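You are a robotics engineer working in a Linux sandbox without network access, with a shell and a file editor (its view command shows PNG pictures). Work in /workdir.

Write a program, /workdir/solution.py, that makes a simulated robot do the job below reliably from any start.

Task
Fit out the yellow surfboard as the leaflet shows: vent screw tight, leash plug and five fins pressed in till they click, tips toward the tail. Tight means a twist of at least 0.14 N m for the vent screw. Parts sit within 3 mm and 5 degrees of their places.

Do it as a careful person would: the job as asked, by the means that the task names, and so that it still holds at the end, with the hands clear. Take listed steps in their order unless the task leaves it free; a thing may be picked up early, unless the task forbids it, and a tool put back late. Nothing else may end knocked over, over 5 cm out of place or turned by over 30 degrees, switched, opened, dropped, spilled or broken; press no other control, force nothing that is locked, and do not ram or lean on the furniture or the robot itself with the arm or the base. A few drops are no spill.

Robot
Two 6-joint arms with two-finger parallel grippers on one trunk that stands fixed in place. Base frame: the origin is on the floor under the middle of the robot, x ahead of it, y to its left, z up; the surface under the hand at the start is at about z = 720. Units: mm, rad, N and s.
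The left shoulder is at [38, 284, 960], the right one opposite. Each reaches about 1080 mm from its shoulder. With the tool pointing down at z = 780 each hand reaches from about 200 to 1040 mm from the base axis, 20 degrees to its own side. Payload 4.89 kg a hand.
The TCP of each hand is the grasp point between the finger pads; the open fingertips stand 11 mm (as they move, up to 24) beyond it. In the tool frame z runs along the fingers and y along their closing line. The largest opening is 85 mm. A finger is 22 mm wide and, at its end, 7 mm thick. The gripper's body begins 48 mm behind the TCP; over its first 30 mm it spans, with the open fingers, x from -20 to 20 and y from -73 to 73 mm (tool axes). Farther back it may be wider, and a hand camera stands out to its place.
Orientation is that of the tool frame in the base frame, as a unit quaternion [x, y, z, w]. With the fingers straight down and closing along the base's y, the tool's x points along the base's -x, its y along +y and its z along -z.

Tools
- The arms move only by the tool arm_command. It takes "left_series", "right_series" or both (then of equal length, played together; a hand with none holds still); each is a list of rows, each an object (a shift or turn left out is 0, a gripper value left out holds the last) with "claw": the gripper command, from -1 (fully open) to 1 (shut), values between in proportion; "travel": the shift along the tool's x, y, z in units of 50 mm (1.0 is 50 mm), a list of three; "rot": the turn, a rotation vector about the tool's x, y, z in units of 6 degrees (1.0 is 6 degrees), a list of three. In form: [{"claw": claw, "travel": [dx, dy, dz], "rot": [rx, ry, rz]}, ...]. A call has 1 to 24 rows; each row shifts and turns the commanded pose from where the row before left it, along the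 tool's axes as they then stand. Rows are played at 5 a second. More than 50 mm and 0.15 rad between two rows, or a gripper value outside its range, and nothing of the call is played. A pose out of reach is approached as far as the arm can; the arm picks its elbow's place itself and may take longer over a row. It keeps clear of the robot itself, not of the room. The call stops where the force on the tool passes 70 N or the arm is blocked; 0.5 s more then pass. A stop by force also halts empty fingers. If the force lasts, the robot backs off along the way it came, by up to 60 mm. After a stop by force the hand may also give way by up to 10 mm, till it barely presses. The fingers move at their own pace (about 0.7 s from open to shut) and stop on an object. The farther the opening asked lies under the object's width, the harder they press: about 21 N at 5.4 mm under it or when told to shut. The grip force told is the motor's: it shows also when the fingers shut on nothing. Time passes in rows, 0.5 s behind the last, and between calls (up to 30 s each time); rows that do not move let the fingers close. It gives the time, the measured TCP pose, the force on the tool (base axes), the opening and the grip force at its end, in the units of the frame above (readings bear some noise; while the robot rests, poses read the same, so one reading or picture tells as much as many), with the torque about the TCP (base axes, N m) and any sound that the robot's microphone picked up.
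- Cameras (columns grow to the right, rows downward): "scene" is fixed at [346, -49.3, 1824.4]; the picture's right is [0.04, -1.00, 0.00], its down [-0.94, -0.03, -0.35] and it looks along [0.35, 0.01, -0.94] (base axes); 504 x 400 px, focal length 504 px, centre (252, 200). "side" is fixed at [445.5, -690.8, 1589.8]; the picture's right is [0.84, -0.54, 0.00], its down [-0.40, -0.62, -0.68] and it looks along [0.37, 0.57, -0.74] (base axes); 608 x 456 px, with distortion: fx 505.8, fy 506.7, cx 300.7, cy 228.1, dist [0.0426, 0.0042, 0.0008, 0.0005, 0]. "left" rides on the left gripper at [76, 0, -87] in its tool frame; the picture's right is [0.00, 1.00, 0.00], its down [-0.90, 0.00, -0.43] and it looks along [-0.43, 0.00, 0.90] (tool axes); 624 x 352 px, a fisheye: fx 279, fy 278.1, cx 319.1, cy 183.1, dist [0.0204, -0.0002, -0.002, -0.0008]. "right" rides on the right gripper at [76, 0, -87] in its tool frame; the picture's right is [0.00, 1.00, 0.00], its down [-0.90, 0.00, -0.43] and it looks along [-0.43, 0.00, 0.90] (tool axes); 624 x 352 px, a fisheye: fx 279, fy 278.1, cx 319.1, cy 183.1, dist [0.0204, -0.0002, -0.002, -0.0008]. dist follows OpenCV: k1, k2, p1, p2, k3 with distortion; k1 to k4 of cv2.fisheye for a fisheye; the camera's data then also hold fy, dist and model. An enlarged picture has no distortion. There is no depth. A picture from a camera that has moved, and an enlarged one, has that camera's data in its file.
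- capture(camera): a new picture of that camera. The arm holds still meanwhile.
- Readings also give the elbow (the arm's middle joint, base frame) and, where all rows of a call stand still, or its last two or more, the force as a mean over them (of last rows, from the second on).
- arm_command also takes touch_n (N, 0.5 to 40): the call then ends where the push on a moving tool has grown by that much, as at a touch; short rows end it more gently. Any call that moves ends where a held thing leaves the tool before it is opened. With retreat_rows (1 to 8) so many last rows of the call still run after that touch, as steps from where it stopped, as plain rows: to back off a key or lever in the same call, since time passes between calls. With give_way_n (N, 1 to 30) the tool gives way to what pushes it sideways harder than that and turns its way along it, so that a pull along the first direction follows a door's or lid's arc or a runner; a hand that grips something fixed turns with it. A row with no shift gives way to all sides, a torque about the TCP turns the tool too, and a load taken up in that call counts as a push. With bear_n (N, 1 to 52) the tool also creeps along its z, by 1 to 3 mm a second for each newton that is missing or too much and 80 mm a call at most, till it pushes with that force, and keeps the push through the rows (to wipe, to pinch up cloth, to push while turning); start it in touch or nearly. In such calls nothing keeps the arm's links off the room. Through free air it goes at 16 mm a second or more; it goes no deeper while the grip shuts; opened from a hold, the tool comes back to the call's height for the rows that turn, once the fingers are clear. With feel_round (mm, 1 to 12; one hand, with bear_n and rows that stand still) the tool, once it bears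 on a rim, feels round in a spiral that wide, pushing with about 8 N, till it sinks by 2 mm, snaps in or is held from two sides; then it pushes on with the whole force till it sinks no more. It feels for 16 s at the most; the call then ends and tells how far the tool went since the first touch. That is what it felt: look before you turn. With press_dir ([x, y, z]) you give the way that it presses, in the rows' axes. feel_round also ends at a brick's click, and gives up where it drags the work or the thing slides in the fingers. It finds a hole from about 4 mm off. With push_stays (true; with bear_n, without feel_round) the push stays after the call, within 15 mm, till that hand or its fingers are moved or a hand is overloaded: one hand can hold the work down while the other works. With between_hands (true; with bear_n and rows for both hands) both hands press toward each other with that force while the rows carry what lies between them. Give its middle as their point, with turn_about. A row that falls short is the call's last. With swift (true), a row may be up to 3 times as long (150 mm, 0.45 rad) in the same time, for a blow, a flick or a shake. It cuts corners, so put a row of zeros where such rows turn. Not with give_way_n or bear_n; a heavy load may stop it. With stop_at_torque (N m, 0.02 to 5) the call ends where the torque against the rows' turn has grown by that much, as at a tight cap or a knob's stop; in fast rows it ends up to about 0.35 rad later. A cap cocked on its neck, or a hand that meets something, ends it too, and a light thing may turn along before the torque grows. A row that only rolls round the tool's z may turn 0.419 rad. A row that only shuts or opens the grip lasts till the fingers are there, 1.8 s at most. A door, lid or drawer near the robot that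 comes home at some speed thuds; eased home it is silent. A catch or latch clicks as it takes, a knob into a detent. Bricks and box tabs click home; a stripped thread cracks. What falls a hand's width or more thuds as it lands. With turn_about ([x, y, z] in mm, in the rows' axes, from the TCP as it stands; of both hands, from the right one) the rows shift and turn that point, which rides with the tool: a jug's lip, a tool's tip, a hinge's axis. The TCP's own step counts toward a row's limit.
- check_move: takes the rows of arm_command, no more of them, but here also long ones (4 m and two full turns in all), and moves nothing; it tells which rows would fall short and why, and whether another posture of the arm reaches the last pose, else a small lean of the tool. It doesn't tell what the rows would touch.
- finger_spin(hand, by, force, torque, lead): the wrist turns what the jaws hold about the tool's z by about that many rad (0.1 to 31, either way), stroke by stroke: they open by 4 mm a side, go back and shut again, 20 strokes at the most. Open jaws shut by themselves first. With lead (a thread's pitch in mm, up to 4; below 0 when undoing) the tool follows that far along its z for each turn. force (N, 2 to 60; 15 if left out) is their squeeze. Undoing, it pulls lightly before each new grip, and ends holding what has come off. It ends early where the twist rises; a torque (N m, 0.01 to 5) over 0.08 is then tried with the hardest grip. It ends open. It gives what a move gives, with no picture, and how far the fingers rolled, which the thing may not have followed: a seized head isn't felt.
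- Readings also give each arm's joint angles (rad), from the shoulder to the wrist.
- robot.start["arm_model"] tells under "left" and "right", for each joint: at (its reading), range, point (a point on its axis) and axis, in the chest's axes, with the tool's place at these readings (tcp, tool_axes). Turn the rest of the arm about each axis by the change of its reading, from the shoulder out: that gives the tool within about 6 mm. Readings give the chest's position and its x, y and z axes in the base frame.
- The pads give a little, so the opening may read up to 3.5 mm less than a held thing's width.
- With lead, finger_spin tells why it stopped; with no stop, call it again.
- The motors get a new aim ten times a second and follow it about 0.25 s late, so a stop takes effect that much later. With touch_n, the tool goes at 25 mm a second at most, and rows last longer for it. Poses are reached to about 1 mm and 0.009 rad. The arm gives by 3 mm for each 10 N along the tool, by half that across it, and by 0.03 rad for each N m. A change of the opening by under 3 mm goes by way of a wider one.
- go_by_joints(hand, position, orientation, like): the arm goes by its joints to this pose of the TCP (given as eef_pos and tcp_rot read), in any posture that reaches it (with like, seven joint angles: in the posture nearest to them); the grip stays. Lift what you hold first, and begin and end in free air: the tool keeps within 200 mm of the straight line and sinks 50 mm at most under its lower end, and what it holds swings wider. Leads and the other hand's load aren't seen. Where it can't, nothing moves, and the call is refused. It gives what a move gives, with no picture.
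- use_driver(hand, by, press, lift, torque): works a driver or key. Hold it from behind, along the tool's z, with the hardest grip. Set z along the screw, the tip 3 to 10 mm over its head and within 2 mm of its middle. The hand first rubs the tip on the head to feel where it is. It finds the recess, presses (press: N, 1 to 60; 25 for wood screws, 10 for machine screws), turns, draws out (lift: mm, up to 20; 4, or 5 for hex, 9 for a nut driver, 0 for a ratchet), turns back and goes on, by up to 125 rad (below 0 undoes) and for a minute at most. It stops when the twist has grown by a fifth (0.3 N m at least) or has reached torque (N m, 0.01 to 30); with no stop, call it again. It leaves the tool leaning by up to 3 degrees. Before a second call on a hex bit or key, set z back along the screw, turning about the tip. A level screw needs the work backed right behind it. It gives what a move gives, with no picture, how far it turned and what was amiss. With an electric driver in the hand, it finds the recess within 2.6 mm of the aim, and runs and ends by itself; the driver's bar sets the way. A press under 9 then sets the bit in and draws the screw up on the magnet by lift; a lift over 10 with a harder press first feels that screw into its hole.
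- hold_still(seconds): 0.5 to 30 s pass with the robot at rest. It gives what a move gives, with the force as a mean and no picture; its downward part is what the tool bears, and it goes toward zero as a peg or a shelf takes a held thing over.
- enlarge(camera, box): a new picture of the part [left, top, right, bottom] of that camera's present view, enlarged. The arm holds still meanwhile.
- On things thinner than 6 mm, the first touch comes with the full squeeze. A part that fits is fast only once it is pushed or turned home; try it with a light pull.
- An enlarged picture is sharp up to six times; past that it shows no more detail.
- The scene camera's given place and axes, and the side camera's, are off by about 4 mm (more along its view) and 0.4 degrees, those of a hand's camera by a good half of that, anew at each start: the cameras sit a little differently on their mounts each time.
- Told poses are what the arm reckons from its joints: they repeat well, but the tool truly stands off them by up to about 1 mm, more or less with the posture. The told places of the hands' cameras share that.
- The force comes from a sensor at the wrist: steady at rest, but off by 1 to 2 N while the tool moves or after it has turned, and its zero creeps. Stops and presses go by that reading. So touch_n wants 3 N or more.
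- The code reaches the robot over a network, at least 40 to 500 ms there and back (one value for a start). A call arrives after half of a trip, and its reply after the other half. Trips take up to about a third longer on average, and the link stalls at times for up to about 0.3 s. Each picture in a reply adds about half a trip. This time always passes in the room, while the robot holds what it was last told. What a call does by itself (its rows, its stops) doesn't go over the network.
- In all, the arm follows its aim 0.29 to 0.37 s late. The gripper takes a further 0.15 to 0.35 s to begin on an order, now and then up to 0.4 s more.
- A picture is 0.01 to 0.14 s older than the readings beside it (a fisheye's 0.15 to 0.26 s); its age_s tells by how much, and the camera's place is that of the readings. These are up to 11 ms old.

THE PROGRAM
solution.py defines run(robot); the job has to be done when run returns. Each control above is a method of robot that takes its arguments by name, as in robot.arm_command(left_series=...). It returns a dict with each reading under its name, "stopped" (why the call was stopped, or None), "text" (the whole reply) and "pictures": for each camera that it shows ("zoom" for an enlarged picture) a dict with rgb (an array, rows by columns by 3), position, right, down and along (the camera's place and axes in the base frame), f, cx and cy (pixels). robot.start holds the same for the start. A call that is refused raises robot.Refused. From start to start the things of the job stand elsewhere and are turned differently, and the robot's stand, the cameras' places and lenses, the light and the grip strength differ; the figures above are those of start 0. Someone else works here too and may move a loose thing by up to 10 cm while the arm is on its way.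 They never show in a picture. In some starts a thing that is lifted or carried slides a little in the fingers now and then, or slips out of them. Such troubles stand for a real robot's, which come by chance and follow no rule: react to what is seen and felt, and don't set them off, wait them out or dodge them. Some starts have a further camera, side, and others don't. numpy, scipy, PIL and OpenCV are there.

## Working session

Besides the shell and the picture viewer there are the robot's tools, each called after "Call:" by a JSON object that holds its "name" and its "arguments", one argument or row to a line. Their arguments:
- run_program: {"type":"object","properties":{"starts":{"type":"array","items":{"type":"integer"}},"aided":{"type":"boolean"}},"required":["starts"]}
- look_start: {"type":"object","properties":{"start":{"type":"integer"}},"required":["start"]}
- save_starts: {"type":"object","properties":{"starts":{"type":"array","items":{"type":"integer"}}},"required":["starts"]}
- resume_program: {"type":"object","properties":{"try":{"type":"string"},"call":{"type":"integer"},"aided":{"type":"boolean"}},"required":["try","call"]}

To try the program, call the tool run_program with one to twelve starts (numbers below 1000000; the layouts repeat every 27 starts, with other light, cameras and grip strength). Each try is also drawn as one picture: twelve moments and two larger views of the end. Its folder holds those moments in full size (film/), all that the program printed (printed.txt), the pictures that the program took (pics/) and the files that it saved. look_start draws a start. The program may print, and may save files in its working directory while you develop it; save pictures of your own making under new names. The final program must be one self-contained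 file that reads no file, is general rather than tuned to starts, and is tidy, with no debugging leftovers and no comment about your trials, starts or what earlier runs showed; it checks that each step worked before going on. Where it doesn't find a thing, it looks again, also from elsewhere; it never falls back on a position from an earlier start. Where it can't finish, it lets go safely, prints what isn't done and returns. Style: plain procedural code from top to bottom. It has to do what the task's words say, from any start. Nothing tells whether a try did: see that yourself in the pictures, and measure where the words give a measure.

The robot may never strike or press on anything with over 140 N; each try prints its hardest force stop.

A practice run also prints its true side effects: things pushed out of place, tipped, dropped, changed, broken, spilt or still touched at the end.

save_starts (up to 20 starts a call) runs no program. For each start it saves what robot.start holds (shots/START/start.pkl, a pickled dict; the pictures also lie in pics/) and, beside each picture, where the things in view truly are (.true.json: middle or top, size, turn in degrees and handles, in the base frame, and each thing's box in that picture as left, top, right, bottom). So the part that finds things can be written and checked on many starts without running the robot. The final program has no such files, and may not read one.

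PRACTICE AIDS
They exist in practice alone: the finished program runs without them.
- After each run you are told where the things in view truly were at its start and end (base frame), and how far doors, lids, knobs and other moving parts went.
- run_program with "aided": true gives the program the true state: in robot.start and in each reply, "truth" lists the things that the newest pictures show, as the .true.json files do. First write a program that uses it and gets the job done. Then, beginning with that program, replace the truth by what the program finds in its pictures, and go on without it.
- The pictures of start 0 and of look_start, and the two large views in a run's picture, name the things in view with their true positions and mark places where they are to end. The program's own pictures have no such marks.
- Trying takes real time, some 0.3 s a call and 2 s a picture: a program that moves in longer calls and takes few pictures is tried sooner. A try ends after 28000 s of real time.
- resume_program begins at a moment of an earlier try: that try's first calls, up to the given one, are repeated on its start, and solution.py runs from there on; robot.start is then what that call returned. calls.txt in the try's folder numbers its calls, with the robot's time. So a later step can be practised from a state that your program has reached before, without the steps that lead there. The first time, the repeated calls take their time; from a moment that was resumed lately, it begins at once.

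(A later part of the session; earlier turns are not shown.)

```bash
cd /workdir/dev; wc -l p*.py; ls
```

```text
  158 p0_head.py
  134 p1_io.py
  138 p2_shapes.py
  261 p3_fit.py
  246 p4_move.py
  149 p5_find.py
  249 p6_locate.py
  206 p7_plan.py
  289 p8_handle.py
   75 p9_run.py
 1905 total
base.py
big.pkl
boards.pkl
dbg.py
e1.py
e2.py
e3.py
e4.py
e5.py
e6.py
e7.py
ed.py
fin0.pkl
fin1.pkl
kin.py
leaf.pkl
lib.py
log.py
m1.png
m2.png
m3.png
mk
mock.py
mont.py
p0_head.py
p1_io.py
p2_shapes.py
p3_fit.py
p4_move.py
p5_find.py
p6_locate.py
p7_plan.py
p8_handle.py
p9_run.py
t1.py
t10.py
t11.py
t12.py
t13.py
t14.py
t15.py
t16.py
t17.py
t18.py
t2.py
t3.py
t4.py
t5.py
t6.py
t7.py
t8.py
t9.py
tr.py
vis.py
x6.py
```

```bash
cd /workdir/dev; cat p0_*.py p1_*.py
```

```text
"""Fits out the surfboard in the leaflet's order: vent screw, leash plug, small, medium and large fins.

Units are mm, rad, N. A pose is a 4 x 4 matrix in the robot's base frame.
"""
from collections import Counter
from functools import lru_cache
from heapq import heappop, heappush
from itertools import islice, product

import cv2
import numpy as np
from scipy import ndimage
from scipy.spatial import ConvexHull
from scipy.spatial.distance import cdist
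from scipy.spatial.transform import Rotation

HANDS = ("left", "right")
OTHER = {"left": "right", "right": "left"}
SIDE = {"left": 1, "right": -1}
X, Y, Z = np.eye(3)

# What the program knows at the moment: readings, commanded poses, where things are.
reading = {}
commanded = {}
world = {}


class Trouble(Exception):
    """A step did not work; the caller looks again and tries anew."""


# ---------------------------------------------------------------- geometry

def unit(v):
    v = np.asarray(v, float)
    return v / np.maximum(np.linalg.norm(v, axis=-1, keepdims=True), 1e-12)


def make_pose(position=(0, 0, 0), rotation=np.eye(3)):
    pose = np.eye(4)
    pose[:3, :3], pose[:3, 3] = rotation, position
    return pose


def turn(axis, degrees):
    return make_pose(rotation=Rotation.from_rotvec(unit(axis) * np.radians(degrees)).as_matrix())


def shifted(pose, by):
    return make_pose(pose[:3, 3] + by, pose[:3, :3])


def nudged(pose, step):
    """The pose shifted by step[:3] and turned by the rotation vector step[3:], both in its own axes."""
    return pose @ make_pose(step[:3], Rotation.from_rotvec(step[3:]).as_matrix())


def inverse(pose):
    return make_pose(-pose[:3, :3].T @ pose[:3, 3], pose[:3, :3].T)


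def apply(pose, points):
    return np.asarray(points, float) @ pose[:3, :3].T + pose[:3, 3]


def frame(position, z_axis, y_hint):
    """The pose with this z axis whose y axis comes nearest to the hint."""
    z_axis = unit(z_axis)
    x_axis = unit(np.cross(y_hint, z_axis))
    return make_pose(position, np.stack([x_axis, np.cross(z_axis, x_axis), z_axis], 1))


def heading(degrees):
    return np.array([np.cos(np.radians(degrees)), np.sin(np.radians(degrees)), 0.0])


def bearing(azimuth, elevation):
    return np.cos(np.radians(elevation)) * heading(azimuth) + np.sin(np.radians(elevation)) * Z


def difference(a, b):
    """Shift and rotation vector, in base axes, that take pose a to pose b."""
    return b[:3, 3] - a[:3, 3], Rotation.from_matrix(b[:3, :3] @ a[:3, :3].T).as_rotvec()


def apart(a, b):
    shift, twist = difference(a, b)
    return np.linalg.norm(shift), np.degrees(np.linalg.norm(twist))


def angle_between(a, b):
    return np.degrees(np.arccos(np.clip(unit(a) @ unit(b), -1, 1)))


def line(start, goal, step, turn_step=0.13):
    """Poses on the straight way from start (left out) to goal."""
    shift, twist = difference(start, goal)
    count = int(max(1, np.ceil(np.linalg.norm(shift) / step), np.ceil(np.linalg.norm(twist) / turn_step)))
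    return [make_pose(start[:3, 3] + shift * k / count,
                      Rotation.from_rotvec(twist * k / count).as_matrix() @ start[:3, :3])
            for k in range(1, count + 1)]


# ---------------------------------------------------------------- arm kinematics

UPPER_ARM, FOREARM, WRIST_ASIDE, WRIST_AHEAD, WRIST_TO_TCP = 425.0, 392.0, 134.0, 100.0, 242.0
# Base turn, shoulder, elbow, wrist pitch, wrist yaw, roll; with a margin to the stops and singularities.
JOINT_LOW = np.array([-1.9, -1.2, 0.15, -1.0, 0.3, -2.9])
JOINT_HIGH = np.array([1.9, 1.8, 2.6, 4.6, 2.84, 2.9])


def arm_base(hand):
    return np.array([60.0, 420.0 * SIDE[hand], 960.0])


def joints_for(hand, pose):
    """The joint angles for a pose of the tool with the elbow up, or None if it is out of reach."""
    side = SIDE[hand]
    tool_x, tool_z = pose[:3, 0], pose[:3, 2]
    wx, wy, wz = pose[:3, 3] - WRIST_TO_TCP * tool_z - arm_base(hand)
    radius = np.hypot(wx, wy)
    if radius < 2 * WRIST_ASIDE:
        return None
    azimuth = np.arctan2(wy, wx) + side * np.arcsin(WRIST_ASIDE / radius)
    c, s = np.cos(azimuth), np.sin(azimuth)
    pitch = np.arctan2(-(tool_z[0] * c + tool_z[1] * s), -tool_z[2])
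    yaw = np.pi / 2 + side * np.arcsin(np.clip(tool_z[1] * c - tool_z[0] * s, -1, 1))
    ahead = np.array([c * np.cos(pitch), s * np.cos(pitch), -np.sin(pitch)])
    roll = -side * np.arctan2(pose[:3, 1] @ ahead, -tool_x @ ahead)
    out = wx * c + wy * s - WRIST_AHEAD * np.cos(pitch)
    up = wz + WRIST_AHEAD * np.sin(pitch)
    bend = (out ** 2 + up ** 2 - UPPER_ARM ** 2 - FOREARM ** 2) / (2 * UPPER_ARM * FOREARM)
    if abs(bend) > 1:
        return None
    elbow = np.arccos(bend)
    shoulder = np.arctan2(out, up) - np.arctan2(FOREARM * np.sin(elbow), UPPER_ARM + FOREARM * np.cos(elbow))
    joints = np.array([-side * azimuth, shoulder, elbow, shoulder + elbow - pitch, yaw, roll])
    return joints if np.all((joints > JOINT_LOW) & (joints < JOINT_HIGH)) else None


def arm_frames(hand, joints):
    """The tool's pose and the corner points of the arm, from the shoulder to the flange."""
    side = SIDE[hand]
    base_turn, shoulder, elbow, wrist, yaw, roll = joints
    out = np.array([np.cos(base_turn), -side * np.sin(base_turn), 0.0])
    inward = -side * np.array([-out[1], out[0], 0.0])
    pitch = shoulder + elbow - wrist
    ahead = out * np.cos(pitch) - Z * np.sin(pitch)
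    tool_z = (-Z * np.cos(pitch) - out * np.sin(pitch)) * np.sin(yaw) + inward * np.cos(yaw)
    tool_x = -ahead * np.cos(roll) + side * np.cross(tool_z, ahead) * np.sin(roll)
    at_elbow = arm_base(hand) + UPPER_ARM * (out * np.sin(shoulder) + Z * np.cos(shoulder))
    at_wrist = at_elbow + FOREARM * (out * np.sin(shoulder + elbow) + Z * np.cos(shoulder + elbow))
    centre = at_wrist + WRIST_ASIDE * inward + WRIST_AHEAD * ahead
    corners = np.array([arm_base(hand) + 138 * inward, at_elbow + 138 * inward, at_elbow + 7 * inward,
                        at_wrist + 7 * inward, at_wrist + WRIST_ASIDE * inward, centre, centre + 100 * tool_z])
    rotation = np.stack([tool_x, np.cross(tool_z, tool_x), tool_z], 1)
    return make_pose(centre + WRIST_TO_TCP * tool_z, rotation), corners


# ---------------------------------------------------------------- commands and readings

def note(reply):
    reading.update({key: value for key, value in reply.items() if key != "pictures"})
    heard = " ".join(line for line in reply["text"].splitlines() if line.startswith("heard"))
    reading["clicks"] = reading.get("clicks", 0) + ("snap" in heard or "click" in heard)
    return reply


def tool_pose(hand):
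    return make_pose(reading[hand + "_eef_pos"], Rotation.from_quat(reading[hand + "_tcp_rot"]).as_matrix())


def arm_joints(hand):
    return np.delete(np.array(reading[hand + "_joint angles"], float), 2)


def gap(hand):
    return reading[hand + "_finger_gap"]


def force(hand):
    return np.array(reading[hand + "_contact_force"], float)


def claw(width):
    return float(np.clip(1 - 2 * width / 85, -1, 1))


def follow(robot, paths, widths=None, **options):
    """Plays each hand's list of poses, all hands together. Gives why the robot stopped, or None."""
    count = max(len(path) for path in paths.values())
    for first in range(0, count, 24):
        series = {}
        for hand, path in paths.items():
            rows = []
            for k in range(first, min(first + 24, count)):
                pose = path[min(k, len(path) - 1)]
                step, commanded[hand] = inverse(commanded[hand]) @ pose, pose
                rows.append({"travel": (step[:3, 3] / 50).tolist(),
                             "rot": (Rotation.from_matrix(step[:3, :3]).as_rotvec(degrees=True) / 6).tolist()})
                if widths and hand in widths:
                    rows[-1]["claw"] = claw(widths[hand])
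            series[hand + "_series"] = rows
        reply = note(robot.arm_command(**series, **options))
        if reply["stopped"] or "bear_n" in options or "give_way_n" in options:
            commanded.update({hand: tool_pose(hand) for hand in paths})
        if reply["stopped"]:
            return reply["stopped"]
    return None


def set_fingers(robot, hand, width):
    follow(robot, {hand: [commanded[hand]]}, {hand: width})


def joint_line(hand, start, goal, step):
    """Tool poses on the straight way in joint space, no more than step apart."""
    count = 1
    while True:
        poses = [arm_frames(hand, start + (goal - start) * k / count)[0] for k in range(count + 1)]
        sizes = np.array([apart(a, b) for a, b in zip(poses, poses[1:])]) / [step, 7.5]
        if sizes.max() <= 1:
            return poses[1:]
        count = max(count + 1, int(count * sizes.max()))


# ---------------------------------------------------------------- cameras

CAMERA_IN_TOOL = make_pose([76.0, 0.0, -87.0], np.array([[0, 1, 0], [-0.9035, 0, -0.4286], [-0.4286, 0, 0.9035]]).T)


def as_view(picture, camera):
    """A picture with the pose that its camera is told to have, and the one it is found to have."""
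    told = make_pose(picture["position"], np.stack([picture[key] for key in ("right", "down", "along")], 1))
    return dict(picture, camera=camera, told=told, pose=nudged(told, world["mount"].get(camera, np.zeros(6))))


def project(view, points):
    local = (np.asarray(points, float) - view["pose"][:3, 3]) @ view["pose"][:3, :3]
    x, y, z = local[..., 0], local[..., 1], local[..., 2]
    if view.get("model") == "fisheye":
        off_axis = np.maximum(np.hypot(x, y), 1e-9)
        theta = np.arctan2(off_axis, z)
        scale = theta * np.polyval(np.append(view["dist"][::-1], 1), theta ** 2) / off_axis
    else:
        scale = 1 / np.maximum(z, 1e-3)
        if view.get("model") == "radial":
            r2 = np.minimum((x * x + y * y) * scale ** 2, 4)
            scale = scale * (1 + view["dist"][0] * r2 + view["dist"][1] * r2 ** 2)
    return np.stack([view["cx"] - 0.5 + view["f"] * x * scale,
                     view["cy"] - 0.5 + view.get("fy", view["f"]) * y * scale], -1)


def capture(robot, camera):
    return as_view(note(robot.capture(camera=camera))["pictures"][camera], camera)


def present_view(camera):
    """The camera's geometry as it stands now, without a new picture."""
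    view = world["lens"][camera]
    if camera in HANDS:
        return dict(view, pose=nudged(tool_pose(camera) @ CAMERA_IN_TOOL, world["mount"][camera]))
    return view


def close_up(robot, camera, centre, radius):
    """An enlarged picture of a ball of space."""
    view = present_view(camera)
    height, width = view["rgb"].shape[:2]
    pixels = project(view, centre + radius * np.vstack([view["pose"][:3, :2].T, -view["pose"][:3, :2].T]))
    low = np.clip(np.minimum(pixels.min(0), pixels.mean(0) - 25), 0, [width - 50, height - 50])
    high = np.clip(np.maximum(pixels.max(0), low + 50), 50, [width, height])
    box = [int(value) for value in (*low, *high)]
    return as_view(note(robot.enlarge(camera=camera, box=box))["pictures"]["zoom"], camera)


def looking(eye, target, camera_side):
    """The tool pose that puts the hand's camera at eye, aimed at target, on that side of the hand."""
    along = unit(np.asarray(target, float) - eye)
    return frame(eye, along, -np.asarray(camera_side, float)) @ inverse(CAMERA_IN_TOOL)


def begin(robot):
    note(robot.start)
    commanded.update({hand: tool_pose(hand) for hand in HANDS})
    world.update(board=None, holder=None, leaflet=None, board_by={}, holds=dict.fromkeys(HANDS),
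                 mount={hand: np.zeros(6) for hand in HANDS})
    stock = [(kind, None) for kind in ROUNDS] + [(kind, slot) for slot, (kind, _) in enumerate(HOLDER_SLOTS)]
    world["parts"] = [{"kind": kind, "slot": slot, "pose": None, "sure": False, "fast": False, "fitted": False,
                       "tried": Counter()} for kind, slot in stock]
    world["lens"] = {camera: as_view(picture, camera) for camera, picture in robot.start["pictures"].items()}
```

```bash
cd /workdir/dev; cat p2_*.py p3_*.py
```

```text
# ---------------------------------------------------------------- shapes of the things
# Board frame: origin in the leash socket on the deck, x toward the tail, z up.
# Part frames: origin on the face that seats on the deck, z up; x toward a fin's tip or along the plug's bar.

TABLE_Z, HOLDER_TOP, DECK_Z = 720.0, 742.0, 782.0
TAB_DEPTH = 14.0
FINS = {"small fin": (52.0, 60.0), "medium fin": (72.0, 85.0), "large fin": (90.0, 102.0)}  # tab length, height
ROUNDS = {"vent screw": (13.7, 14.0, 4.7, 11.0), "leash plug": (16.0, 12.0, 9.0, 13.0)}  # head r, h; shank r, length
RIMS = {"vent screw": ((13.4, 13.4), (3.9, -11)), "leash plug": ((11, 12), (7.4, -13))}  # r, z of the rims on both ends
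STEPS = [("vent screw", -238, 0), ("leash plug", 0, 0), ("small fin", -83, 0), ("medium fin", -113, 98),
         ("medium fin", -113, -98), ("large fin", -238, 145), ("large fin", -238, -145)]
HOLDER_SLOTS = [("small fin", -100), ("medium fin", -50), ("medium fin", 0), ("large fin", 50), ("large fin", 100)]
HOLDER_SIZE, HOLDER_SLOT_X = (190.0, 250.0), -25.0
BOARD_RAIL = [(31, 102), (10, 122), (-30, 137), (-110, 158), (-200, 176), (-300, 193), (-540, 212), (-1200, 212)]
BOARD_OUTLINE = np.array([[x, y, 0] for x, y in BOARD_RAIL] + [[x, -y, 0] for x, y in BOARD_RAIL[::-1]], float)
# Height, leading edge and trailing edge of a blade, as shares of its height and of its root's length.
BLADE = np.array([[0, -0.003, 1.005], [0.1, 0.007, 0.931], [0.2, 0.033, 0.874], [0.3, 0.076, 0.837],
                  [0.4, 0.135, 0.828], [0.5, 0.208, 0.837], [0.6, 0.302, 0.87], [0.7, 0.418, 0.923],
                  [0.8, 0.56, 0.99], [0.88, 0.70, 1.05], [0.94, 0.84, 1.088], [1, 1.08, 1.108]])


def ring(radius, z, count=32):
    angles = np.linspace(0, 2 * np.pi, count, endpoint=False)
    return np.stack([radius * np.cos(angles), radius * np.sin(angles), np.full(count, float(z))], 1)


def plate(length, width, z):
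    return np.array([[x * length / 2, y * width / 2, z] for x, y in ((1, 1), (-1, 1), (-1, -1), (1, -1))], float)


def sheet(ups, acrosses):
    """Points on the leaning leaflet, so far up from and so far along its lower edge."""
    return np.array([[0.454 * up, across, 0.891 * up] for up in ups for across in acrosses])


def blade_edges(kind, z):
    """x of the leading and of the trailing edge at this height over the root."""
    tab, height = FINS[kind]
    return [(np.interp(z / height, BLADE[:, 0], BLADE[:, k]) - 0.5) * (tab + 11) for k in (1, 2)]


def fin_area(kind, spacing):
    """Evenly spread points on a fin's middle plane, and its area."""
    tab, height = FINS[kind]
    xs, zs = np.meshgrid(np.arange(-tab, tab, spacing), np.arange(spacing / 2 - TAB_DEPTH, height, spacing))
    front, rear = blade_edges(kind, zs)
    inside = np.where(zs > 0, (xs > front) & (xs < rear), np.abs(xs) < tab / 2)
    return np.stack([xs, 0 * xs, zs], -1)[inside], inside.sum() * spacing ** 2


def depth_of(kind):
    """How far a part reaches into its socket."""
    return TAB_DEPTH if kind in FINS else ROUNDS[kind][3]


def make_shape(kind):
    """A part as a list of convex pieces, each given by its corners."""
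    if kind in FINS:
        tab, height = FINS[kind]
        sections = []
        for share in BLADE[:, 0]:
            front, rear = blade_edges(kind, share * height)
            sections.append(np.array([[front + along * (rear - front), side * wide * (3.5 - 1.5 * share), share * height]
                                      for along, wide in ((0, 0.1), (0.08, 0.7), (0.35, 1), (1, 0.1)) for side in (1, -1)]))
        foot = np.vstack([plate(tab, 7, 0), plate(tab, 7, 1.2 - TAB_DEPTH), plate(tab - 2.4, 4.6, -TAB_DEPTH)])
        return [foot] + [np.vstack(pair) for pair in zip(sections, sections[1:])]
    radius, height, shank, length = ROUNDS[kind]
    if kind == "vent screw":
        return [np.vstack([ring(radius - 0.8, 0), ring(radius, 1), ring(radius, height - 1), ring(radius - 0.8, height)]),
                np.vstack([ring(shank, 0), ring(shank, 2 - length), ring(3.9, -length)])]
    return [np.vstack([ring(radius, 0), ring(radius, height - 2), ring(radius - 0.6, height - 0.6), ring(radius - 2, height)]),
            np.vstack([ring(shank, 0), ring(shank, 2 - length), ring(shank - 1.6, -length)])]


def make_flange(kind):
    if kind in FINS:
        return plate(FINS[kind][0] + 16.7, 23.9, 0)
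    return ring(12.2 if kind == "vent screw" else 16.15, 0)


SHAPES = {kind: make_shape(kind) for kind in (*FINS, *ROUNDS)}
FLANGES = [make_flange(kind) + [x, y, 0] for kind, x, y in STEPS]


def seat(step, hand=None):
    """Where the part of a step belongs, as that hand reckons it."""
    _, x, y = STEPS[step]
    return world["board_by"].get(hand, world["board"]) @ make_pose([x, y, 0])


# ---------------------------------------------------------------- shape of the robot, as balls (x, y, z, radius)

def fingertip(width):
    """How far the fingertips stand beyond the TCP at this opening."""
    return float(np.interp(width, [0, 20, 32, 45, 65, 85], [24, 24, 23.2, 21.8, 17.6, 11]))


def bar(start, end, radius, spacing=1.3):
    count = int(np.ceil(np.linalg.norm(np.subtract(end, start)) / (spacing * radius))) + 1
    return np.column_stack([np.linspace(start, end, count), np.full(count, float(radius))])


@lru_cache(maxsize=None)
def hand_balls(width):
    """The hand in its tool frame; the fourth number of a ball is its radius."""
    half, tip = width / 2, fingertip(width)
    knuckle = np.interp(width, [0, 20, 45, 85], [-68, -72, -79, -92])
    bars = [bar([0, 0, -112], [0, 0, -150], 41), bar([0, -20, -84], [0, 20, -84], 24), bar([0, -12, -63], [0, 12, -63], 17),
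            bar([-40, 0, -95], [-40, 0, -110], 21), bar([40, 0, -120], [70, 0, -105], 10), bar([85, 0, -100], [85, 0, -100], 23)]
    for side in (1, -1):
        for x in (-7.5, 0, 7.5):
            bars.append(bar([x, side * (half + 3.5), tip - 3.5], [x, side * (half + 3.5), tip - 36], 3.5, 1.6))
        for x in (-3, 3):
            bars.append(bar([x, side * (half + 8.5), tip - 11], [x, side * (half + 8.5), tip - 38], 5))
        for x in (-7, 7):
            bars.append(bar([x, side * (half + 9), tip - 45], [x, side * (half + 23), tip - 48], 8.5))
            bars.append(bar([x * 1.6, side * (half + 8), tip - 52], [x * 1.6, side * 15, -72], 8))
        bars.append(bar([0, side * (half + 25), tip - 50], [0, side * 63, knuckle], 10))
    return np.vstack(bars)


def placed(pose, balls):
    return np.column_stack([apply(pose, balls[:, :3]), balls[:, 3]])


def arm_balls(corners):
    """Upper arm, forearm and wrist between the arm's corner points."""
    _, shoulder_end, elbow, wrist_start, wrist_bend, centre, flange = corners
    aside, ahead, along = unit(wrist_bend - wrist_start), unit(centre - wrist_bend), unit(flange - centre)
    return np.vstack([bar(corners[0], shoulder_end, 65), bar(shoulder_end, elbow, 70), bar(elbow, wrist_start, 50, 1),
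                      bar(wrist_start - 20 * aside, wrist_bend, 50), bar(wrist_bend - 20 * ahead, centre, 50),
                      bar(centre - 20 * along, flange - 25 * along, 50)])


def hand_now(hand):
    return placed(tool_pose(hand), hand_balls(round(gap(hand))))


# ---------------------------------------------------------------- fitting shapes to pictures

PLAIN = 0.8
TINTS = {"vent screw": [1.5, -1, -0.5], "leash plug": [0, 0, 0], "small fin": [-1.3, 1.3, 0], "medium fin": [1.3, -1.3, 0],
         "large fin": [-0.7, 0, 0.7]}


def ramp(values, low, high):
    return np.clip((values - low) / (high - low), 0, 1)


def log_colours(view):
    return np.log(cv2.GaussianBlur(view["rgb"].astype(np.float32), (0, 0), 0.8) + 5)


def evidence(view, kind):
    """A picture that is about 1 on things of this colour and 0 beside them; for pale things, their brightness."""
    logs = log_colours(view)
    red, blue = logs[..., 0] - logs[..., 1], logs[..., 2] - logs[..., 1]
    orange, yellow = ramp(-blue / np.maximum(red, 0.1), 0.6, 0.9), ramp(-blue - 2.4 * red, 0, 0.15)
    return np.float32({"board": ramp(-blue, 0.45, 0.75) * yellow,
                       "holder": ramp(red, 0.12, 0.24) * ramp(-blue, 0.2, 0.4) * (1 - yellow),
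                       "vent screw": ramp(red, 0.27, 0.62) * orange,
                       "small fin": ramp(-red, 0, 0.3) * ramp(-blue, 0, 0.25),
                       "medium fin": ramp(red, 0.35, 0.75) * (1 - orange),
                       "large fin": ramp(blue - red, 0.15, 0.55) * ramp(blue, 0, 0.2)}.get(kind, 2 * logs.min(axis=2)))


def contrast(view, kind):
    """Three layers in which any edge shows, and a fourth that is higher on this thing than beside it."""
    logs = log_colours(view)
    if kind == "socket":
        yellow = np.exp(logs) @ [1, 1, -2]
        return np.float32(np.dstack([0 * logs, -yellow / max(np.percentile(yellow, 90), 40)]))
    return np.float32(np.dstack([logs * (1.45 if kind == "leash plug" else PLAIN), logs @ TINTS[kind]]))


def sample(image, pixels):
    pixels = np.float32(pixels)
    flat = pixels.reshape(len(pixels), -1, 2)
    values = cv2.remap(image, flat[..., 0], flat[..., 1], cv2.INTER_LINEAR, borderMode=cv2.BORDER_REPLICATE)
    return values.reshape(pixels.shape[:-1] + image.shape[2:])


def pixel_size(view, point):
    return np.linalg.norm(point - view["pose"][:3, 3]) / view["f"]


def in_picture(view, pixels, border=4):
    height, width = view["rgb"].shape[:2]
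    inside = (pixels > border).all(-1) & (pixels < [width - 1 - border, height - 1 - border]).all(-1)
    if view.get("model") == "fisheye":
        inside &= np.linalg.norm(pixels - [view["cx"], view["cy"]], axis=-1) < 1.05 * view["f"]
    return inside


def draw_pieces(view, pieces, pose, mask):
    for piece in pieces:
        corners = np.clip(project(view, apply(pose, piece)), -3000, 3000)
        cv2.fillConvexPoly(mask, cv2.convexHull(np.int32(np.round(corners * 8))), 1, shift=3)
    return mask


def blank(view):
    return np.zeros(view["rgb"].shape[:2], np.uint8)


def draw_balls(view, balls, mask, margin=1.5):
    ahead = balls[(balls[:, :3] - view["pose"][:3, 3]) @ view["pose"][:3, 2] > balls[:, 3] + 10]
    pixels = project(view, ahead[:, :3])
    rims = project(view, ahead[:, :3] + (ahead[:, 3:] + margin) * view["pose"][:3, 0])
    for pixel, radius in zip(np.clip(pixels, -3000, 3000), np.linalg.norm(rims - pixels, axis=1)):
        cv2.circle(mask, (int(pixel[0]), int(pixel[1])), int(min(radius, 2000)) + 1, 1, -1)
    return mask


def aimed(view, kind, pieces=None, hidden=None, covers=()):
    """A view together with the thing looked for in it, which cannot show in the hidden mask or under the covers."""
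    return dict(view, kind=kind, pieces=SHAPES[kind] if pieces is None else pieces, contrast=contrast(view, kind),
                hidden=blank(view) if hidden is None else hidden, covers=covers)


def tops():
    """The deck and the holder's top, each as its pose and its outline."""
    return [(world["board"], BOARD_OUTLINE), (world["holder"], plate(*HOLDER_SIZE, 0))]


def under(covers, eye, points):
    """Which points these flat, convex covers hide from the eye."""
    hidden = np.zeros(len(points), bool)
    for pose, corners in covers:
        local, local_eye = apply(inverse(pose), points), apply(inverse(pose), eye)
        crossing = local + (local_eye - local) * local[:, 2:] / np.minimum(local[:, 2:] - local_eye[2], -1)
        inward = np.cross(Z, np.roll(corners, -1, 0) - corners)
        hidden |= (local[:, 2] < -1.5) & (crossing @ inward.T > (corners * inward).sum(1)).all(1)
    return hidden


def outline(view, pose, spacing):
    """Points on a thing's outline, in its own frame, and the outward directions there in the picture."""
    gap_px = max(2.0, spacing / pixel_size(view, pose[:3, 3]))
    points, normals = [], []
    for piece in view["pieces"]:
        pixels = project(view, apply(pose, piece))
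        hull = cv2.convexHull(np.float32(pixels), returnPoints=False)[:, 0]
        hull = np.append(hull, hull[0])
        sides = np.diff(pixels[hull], axis=0)
        run = np.append(0, np.cumsum(np.linalg.norm(sides, axis=1)))
        at = np.arange(0.5, min(max(run[-1] / gap_px, 1), 500)) * gap_px
        points.append(np.stack([np.interp(at, run, piece[hull, k]) for k in range(3)], 1))
        normals.append(unit(sides[np.searchsorted(run[:-1], at) - 1][:, ::-1] * [1, -1]))
    points, normals = np.vstack(points), np.vstack(normals)
    beyond = project(view, apply(pose, points)) + 2.5 * normals
    free = sample(draw_pieces(view, view["pieces"], pose, blank(view)), beyond) == 0
    return points[free], normals[free]


def crease(view, pose, spacing):
    """The rim on whichever end of a round part faces the camera."""
    eye = apply(inverse(pose), view["pose"][:3, 3])
    radius, z = RIMS[view["kind"]][int(eye[2] < 0)]
    points = ring(radius, z, int(2 * np.pi * radius / spacing))
    if abs(unit(eye)[2]) < 0.25:
        points = points[:0]
    tangents = project(view, apply(pose, points + 0.02 * np.cross(Z, points))) - project(view, apply(pose, points))
    return points, unit(tangents[:, ::-1] * [1, -1])


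def edges_of(view, pose, spacing=2.0):
    """The points of a thing's edges that this view can show, their normals, and which of them lie on the outline."""
    points, normals = outline(view, pose, spacing)
    count = len(points)
    if view["kind"] in ROUNDS:
        points, normals = (np.vstack(pair) for pair in zip((points, normals), crease(view, pose, spacing)))
    places, shown = apply(pose, points), np.zeros(0, bool)
    if len(points):
        pixels = project(view, places)
        shown = in_picture(view, pixels) & (sample(view["hidden"], pixels) == 0) & ~under(view["covers"], view["pose"][:3, 3], places)
    return points[shown], normals[shown], np.flatnonzero(shown) < count


def telling(view, pose):
    """How much a view counts: little where it sees a fin edge-on."""
    return 0.1 + abs(unit(view["pose"][:3, 3] - pose[:3, 3]) @ pose[:3, 1]) if view["kind"] in FINS else 1.0


def strength(drop, outer):
    """How much like an edge a drop in the contrast layers is; on the outline the thing's own tint has to drop too."""
    return np.linalg.norm(drop[..., :3], axis=-1) + outer * drop[..., 3]


def match_edges(view, pose, reach):
    """Looks across the outline for the real edge. Gives points, normals, the pixels found, and which count."""
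    points, normals, outer = edges_of(view, pose)
    if not len(points):
        return points, normals, normals, np.zeros(0, bool)
    reach_px = max(1.5, reach / pixel_size(view, pose[:3, 3]))
    offsets = np.arange(-np.ceil(reach_px) - 2, np.ceil(reach_px) + 2.1, 0.5)
    pixels = project(view, apply(pose, points))
    across = pixels[:, None] + offsets[:, None] * normals[:, None]
    along = normals[:, None, ::-1] * [1, -1]
    profile = sum(sample(view["contrast"], across + k * along) for k in (-1.5, 0, 1.5)) / 3
    drop = strength(profile[:, :-6] - profile[:, 6:], outer[:, None])
    offsets = offsets[3:-3]
    peak = np.zeros_like(drop)
    peak[:, 1:-1] = drop[:, 1:-1] * ((drop[:, 1:-1] >= drop[:, :-2]) & (drop[:, 1:-1] > drop[:, 2:]))
    best = np.clip((np.minimum(peak, 0.5) * (1 - 0.6 * (offsets / offsets[-1]) ** 2)).argmax(1), 1, len(offsets) - 2)
    index = np.arange(len(points))
    before, top, after = (drop[index, best + k] for k in (-1, 0, 1))
    found = offsets[best] + np.clip(0.25 * (before - after) / np.minimum(before - 2 * top + after, -1e-4), -0.5, 0.5)
    return points, normals, pixels + found[:, None] * normals, peak[index, best] > 0.11


def misfit(view, pose, match):
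    """Distances in mm from the outline to the edges that were found."""
    points, normals, found, good = match
    return ((project(view, apply(pose, points[good])) - found[good]) * normals[good]).sum(1) * pixel_size(view, pose[:3, 3])


def support(views, pose):
    """The share of the outline in view that has an edge right under it."""
    hits, count = 0, 0
    for view in views:
        tolerance = max(0.6, 1.2 * pixel_size(view, pose[:3, 3]))
        match = match_edges(view, pose, 1.5 * tolerance)
        hits += telling(view, pose) * np.sum(np.abs(misfit(view, pose, match)) < tolerance)
        count += telling(view, pose) * (len(match[0]) + 3)
    return hits / count


def robust_steps(errors, step, noise):
    """Gauss-Newton steps that make the errors small, discount outliers and keep the step itself near unit size."""
    for _ in range(3):
        now = errors(step)
        slope = np.array([(errors(step + probe) - now) / 1e-3 for probe in 1e-3 * np.eye(len(step))])
        weight = 0.3 / (noise ** 2 + now ** 2)
        step = step - np.linalg.solve((slope * weight) @ slope.T + np.eye(len(step)), slope @ (weight * now) + step)
    return step


def refine(views, pose, freedom, reach, axes=None):
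    """Draws a pose onto the edges. freedom tells how far it may be off along and about the axes (mm, degrees)."""
    def moved(step):
        return nudged(axes, step * scale) @ within

    def errors(step):
        now = moved(step)
        return np.concatenate([misfit(view, now, match) for view, match in zip(views, matches)])

    axes = pose if axes is None else axes
    within, scale = inverse(axes) @ pose, np.array(freedom, float) * np.repeat([1, np.pi / 180], 3)
    step = np.zeros(6)
    for reach_now in np.geomspace(reach, 0.7, 6):
        matches = [match_edges(view, moved(step), reach_now) for view in views]
        step = robust_steps(errors, step, max(0.3, reach_now / 3))
    return moved(step)


def best_fit(views, guesses, freedom, reach, axes=None, enough=1.0):
    """The share of the outline that the best of the refined guesses explains, and that pose."""
    best = 0.0, None
    for guess in guesses:
        pose = refine(views, guess, freedom, reach, axes)
        best = max(best, (support(views, pose), pose), key=lambda fit: fit[0])
        if best[0] > enough:
            break
    return best


def scan(views, poses, shifts, grain):
    """Scores the outline of each pose under all these shifts. Gives each pose at its best shift, the best first."""
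    slopes = []
    for view in views:
        blur = max(1.0, 1.5 * grain / pixel_size(view, poses[0][:3, 3]))
        soft = cv2.GaussianBlur(view["contrast"], (0, 0), blur)
        slopes.append([np.float32(np.gradient(soft, axis=axis) * 2.5 * blur) for axis in (1, 0)])
    results = []
    for pose in poses:
        total, count = np.zeros(len(shifts)), 0
        for view, (by_column, by_row) in zip(views, slopes):
            points, normals, outer = edges_of(view, pose, 4 * grain)
            if len(points):
                moves = project(view, shifts + pose[:3, 3]) - project(view, pose[:3, 3])
                pixels = project(view, apply(pose, points)) + moves[:, None]
                du, dv = sample(by_column, pixels), sample(by_row, pixels)
                across = du * normals[:, :1] + dv * normals[:, 1:]
                along = dv * normals[:, :1] - du * normals[:, 1:]
                total += telling(view, pose) * np.clip((strength(-across, outer) - np.linalg.norm(along, axis=-1)) / 0.35, 0, 1).sum(1)
                count += telling(view, pose) * len(points)
        results.append((total.max() / max(count, 10), shifted(pose, shifts[total.argmax()])))
    return [pose for _, pose in sorted(results, key=lambda result: -result[0])]


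def bar_angle(view, pose):
    """By how many degrees the bar in the plug's cup is turned from the pose's x axis."""
    xs, ys = np.meshgrid(np.arange(-8, 8.1, 0.2), np.arange(-8, 8.1, 0.2))
    cup = sample(np.float32(view["rgb"]).mean(2), project(view, apply(pose, np.stack([xs, ys, 7 + 0 * xs], -1))))
    by_y, by_x = np.gradient(cv2.GaussianBlur(cup, (0, 0), 1.5))
    slopes = (by_x + 1j * by_y)[np.hypot(xs, ys) < 6]
    return np.degrees(np.angle(-np.sum(slopes ** 2))) / 2
```

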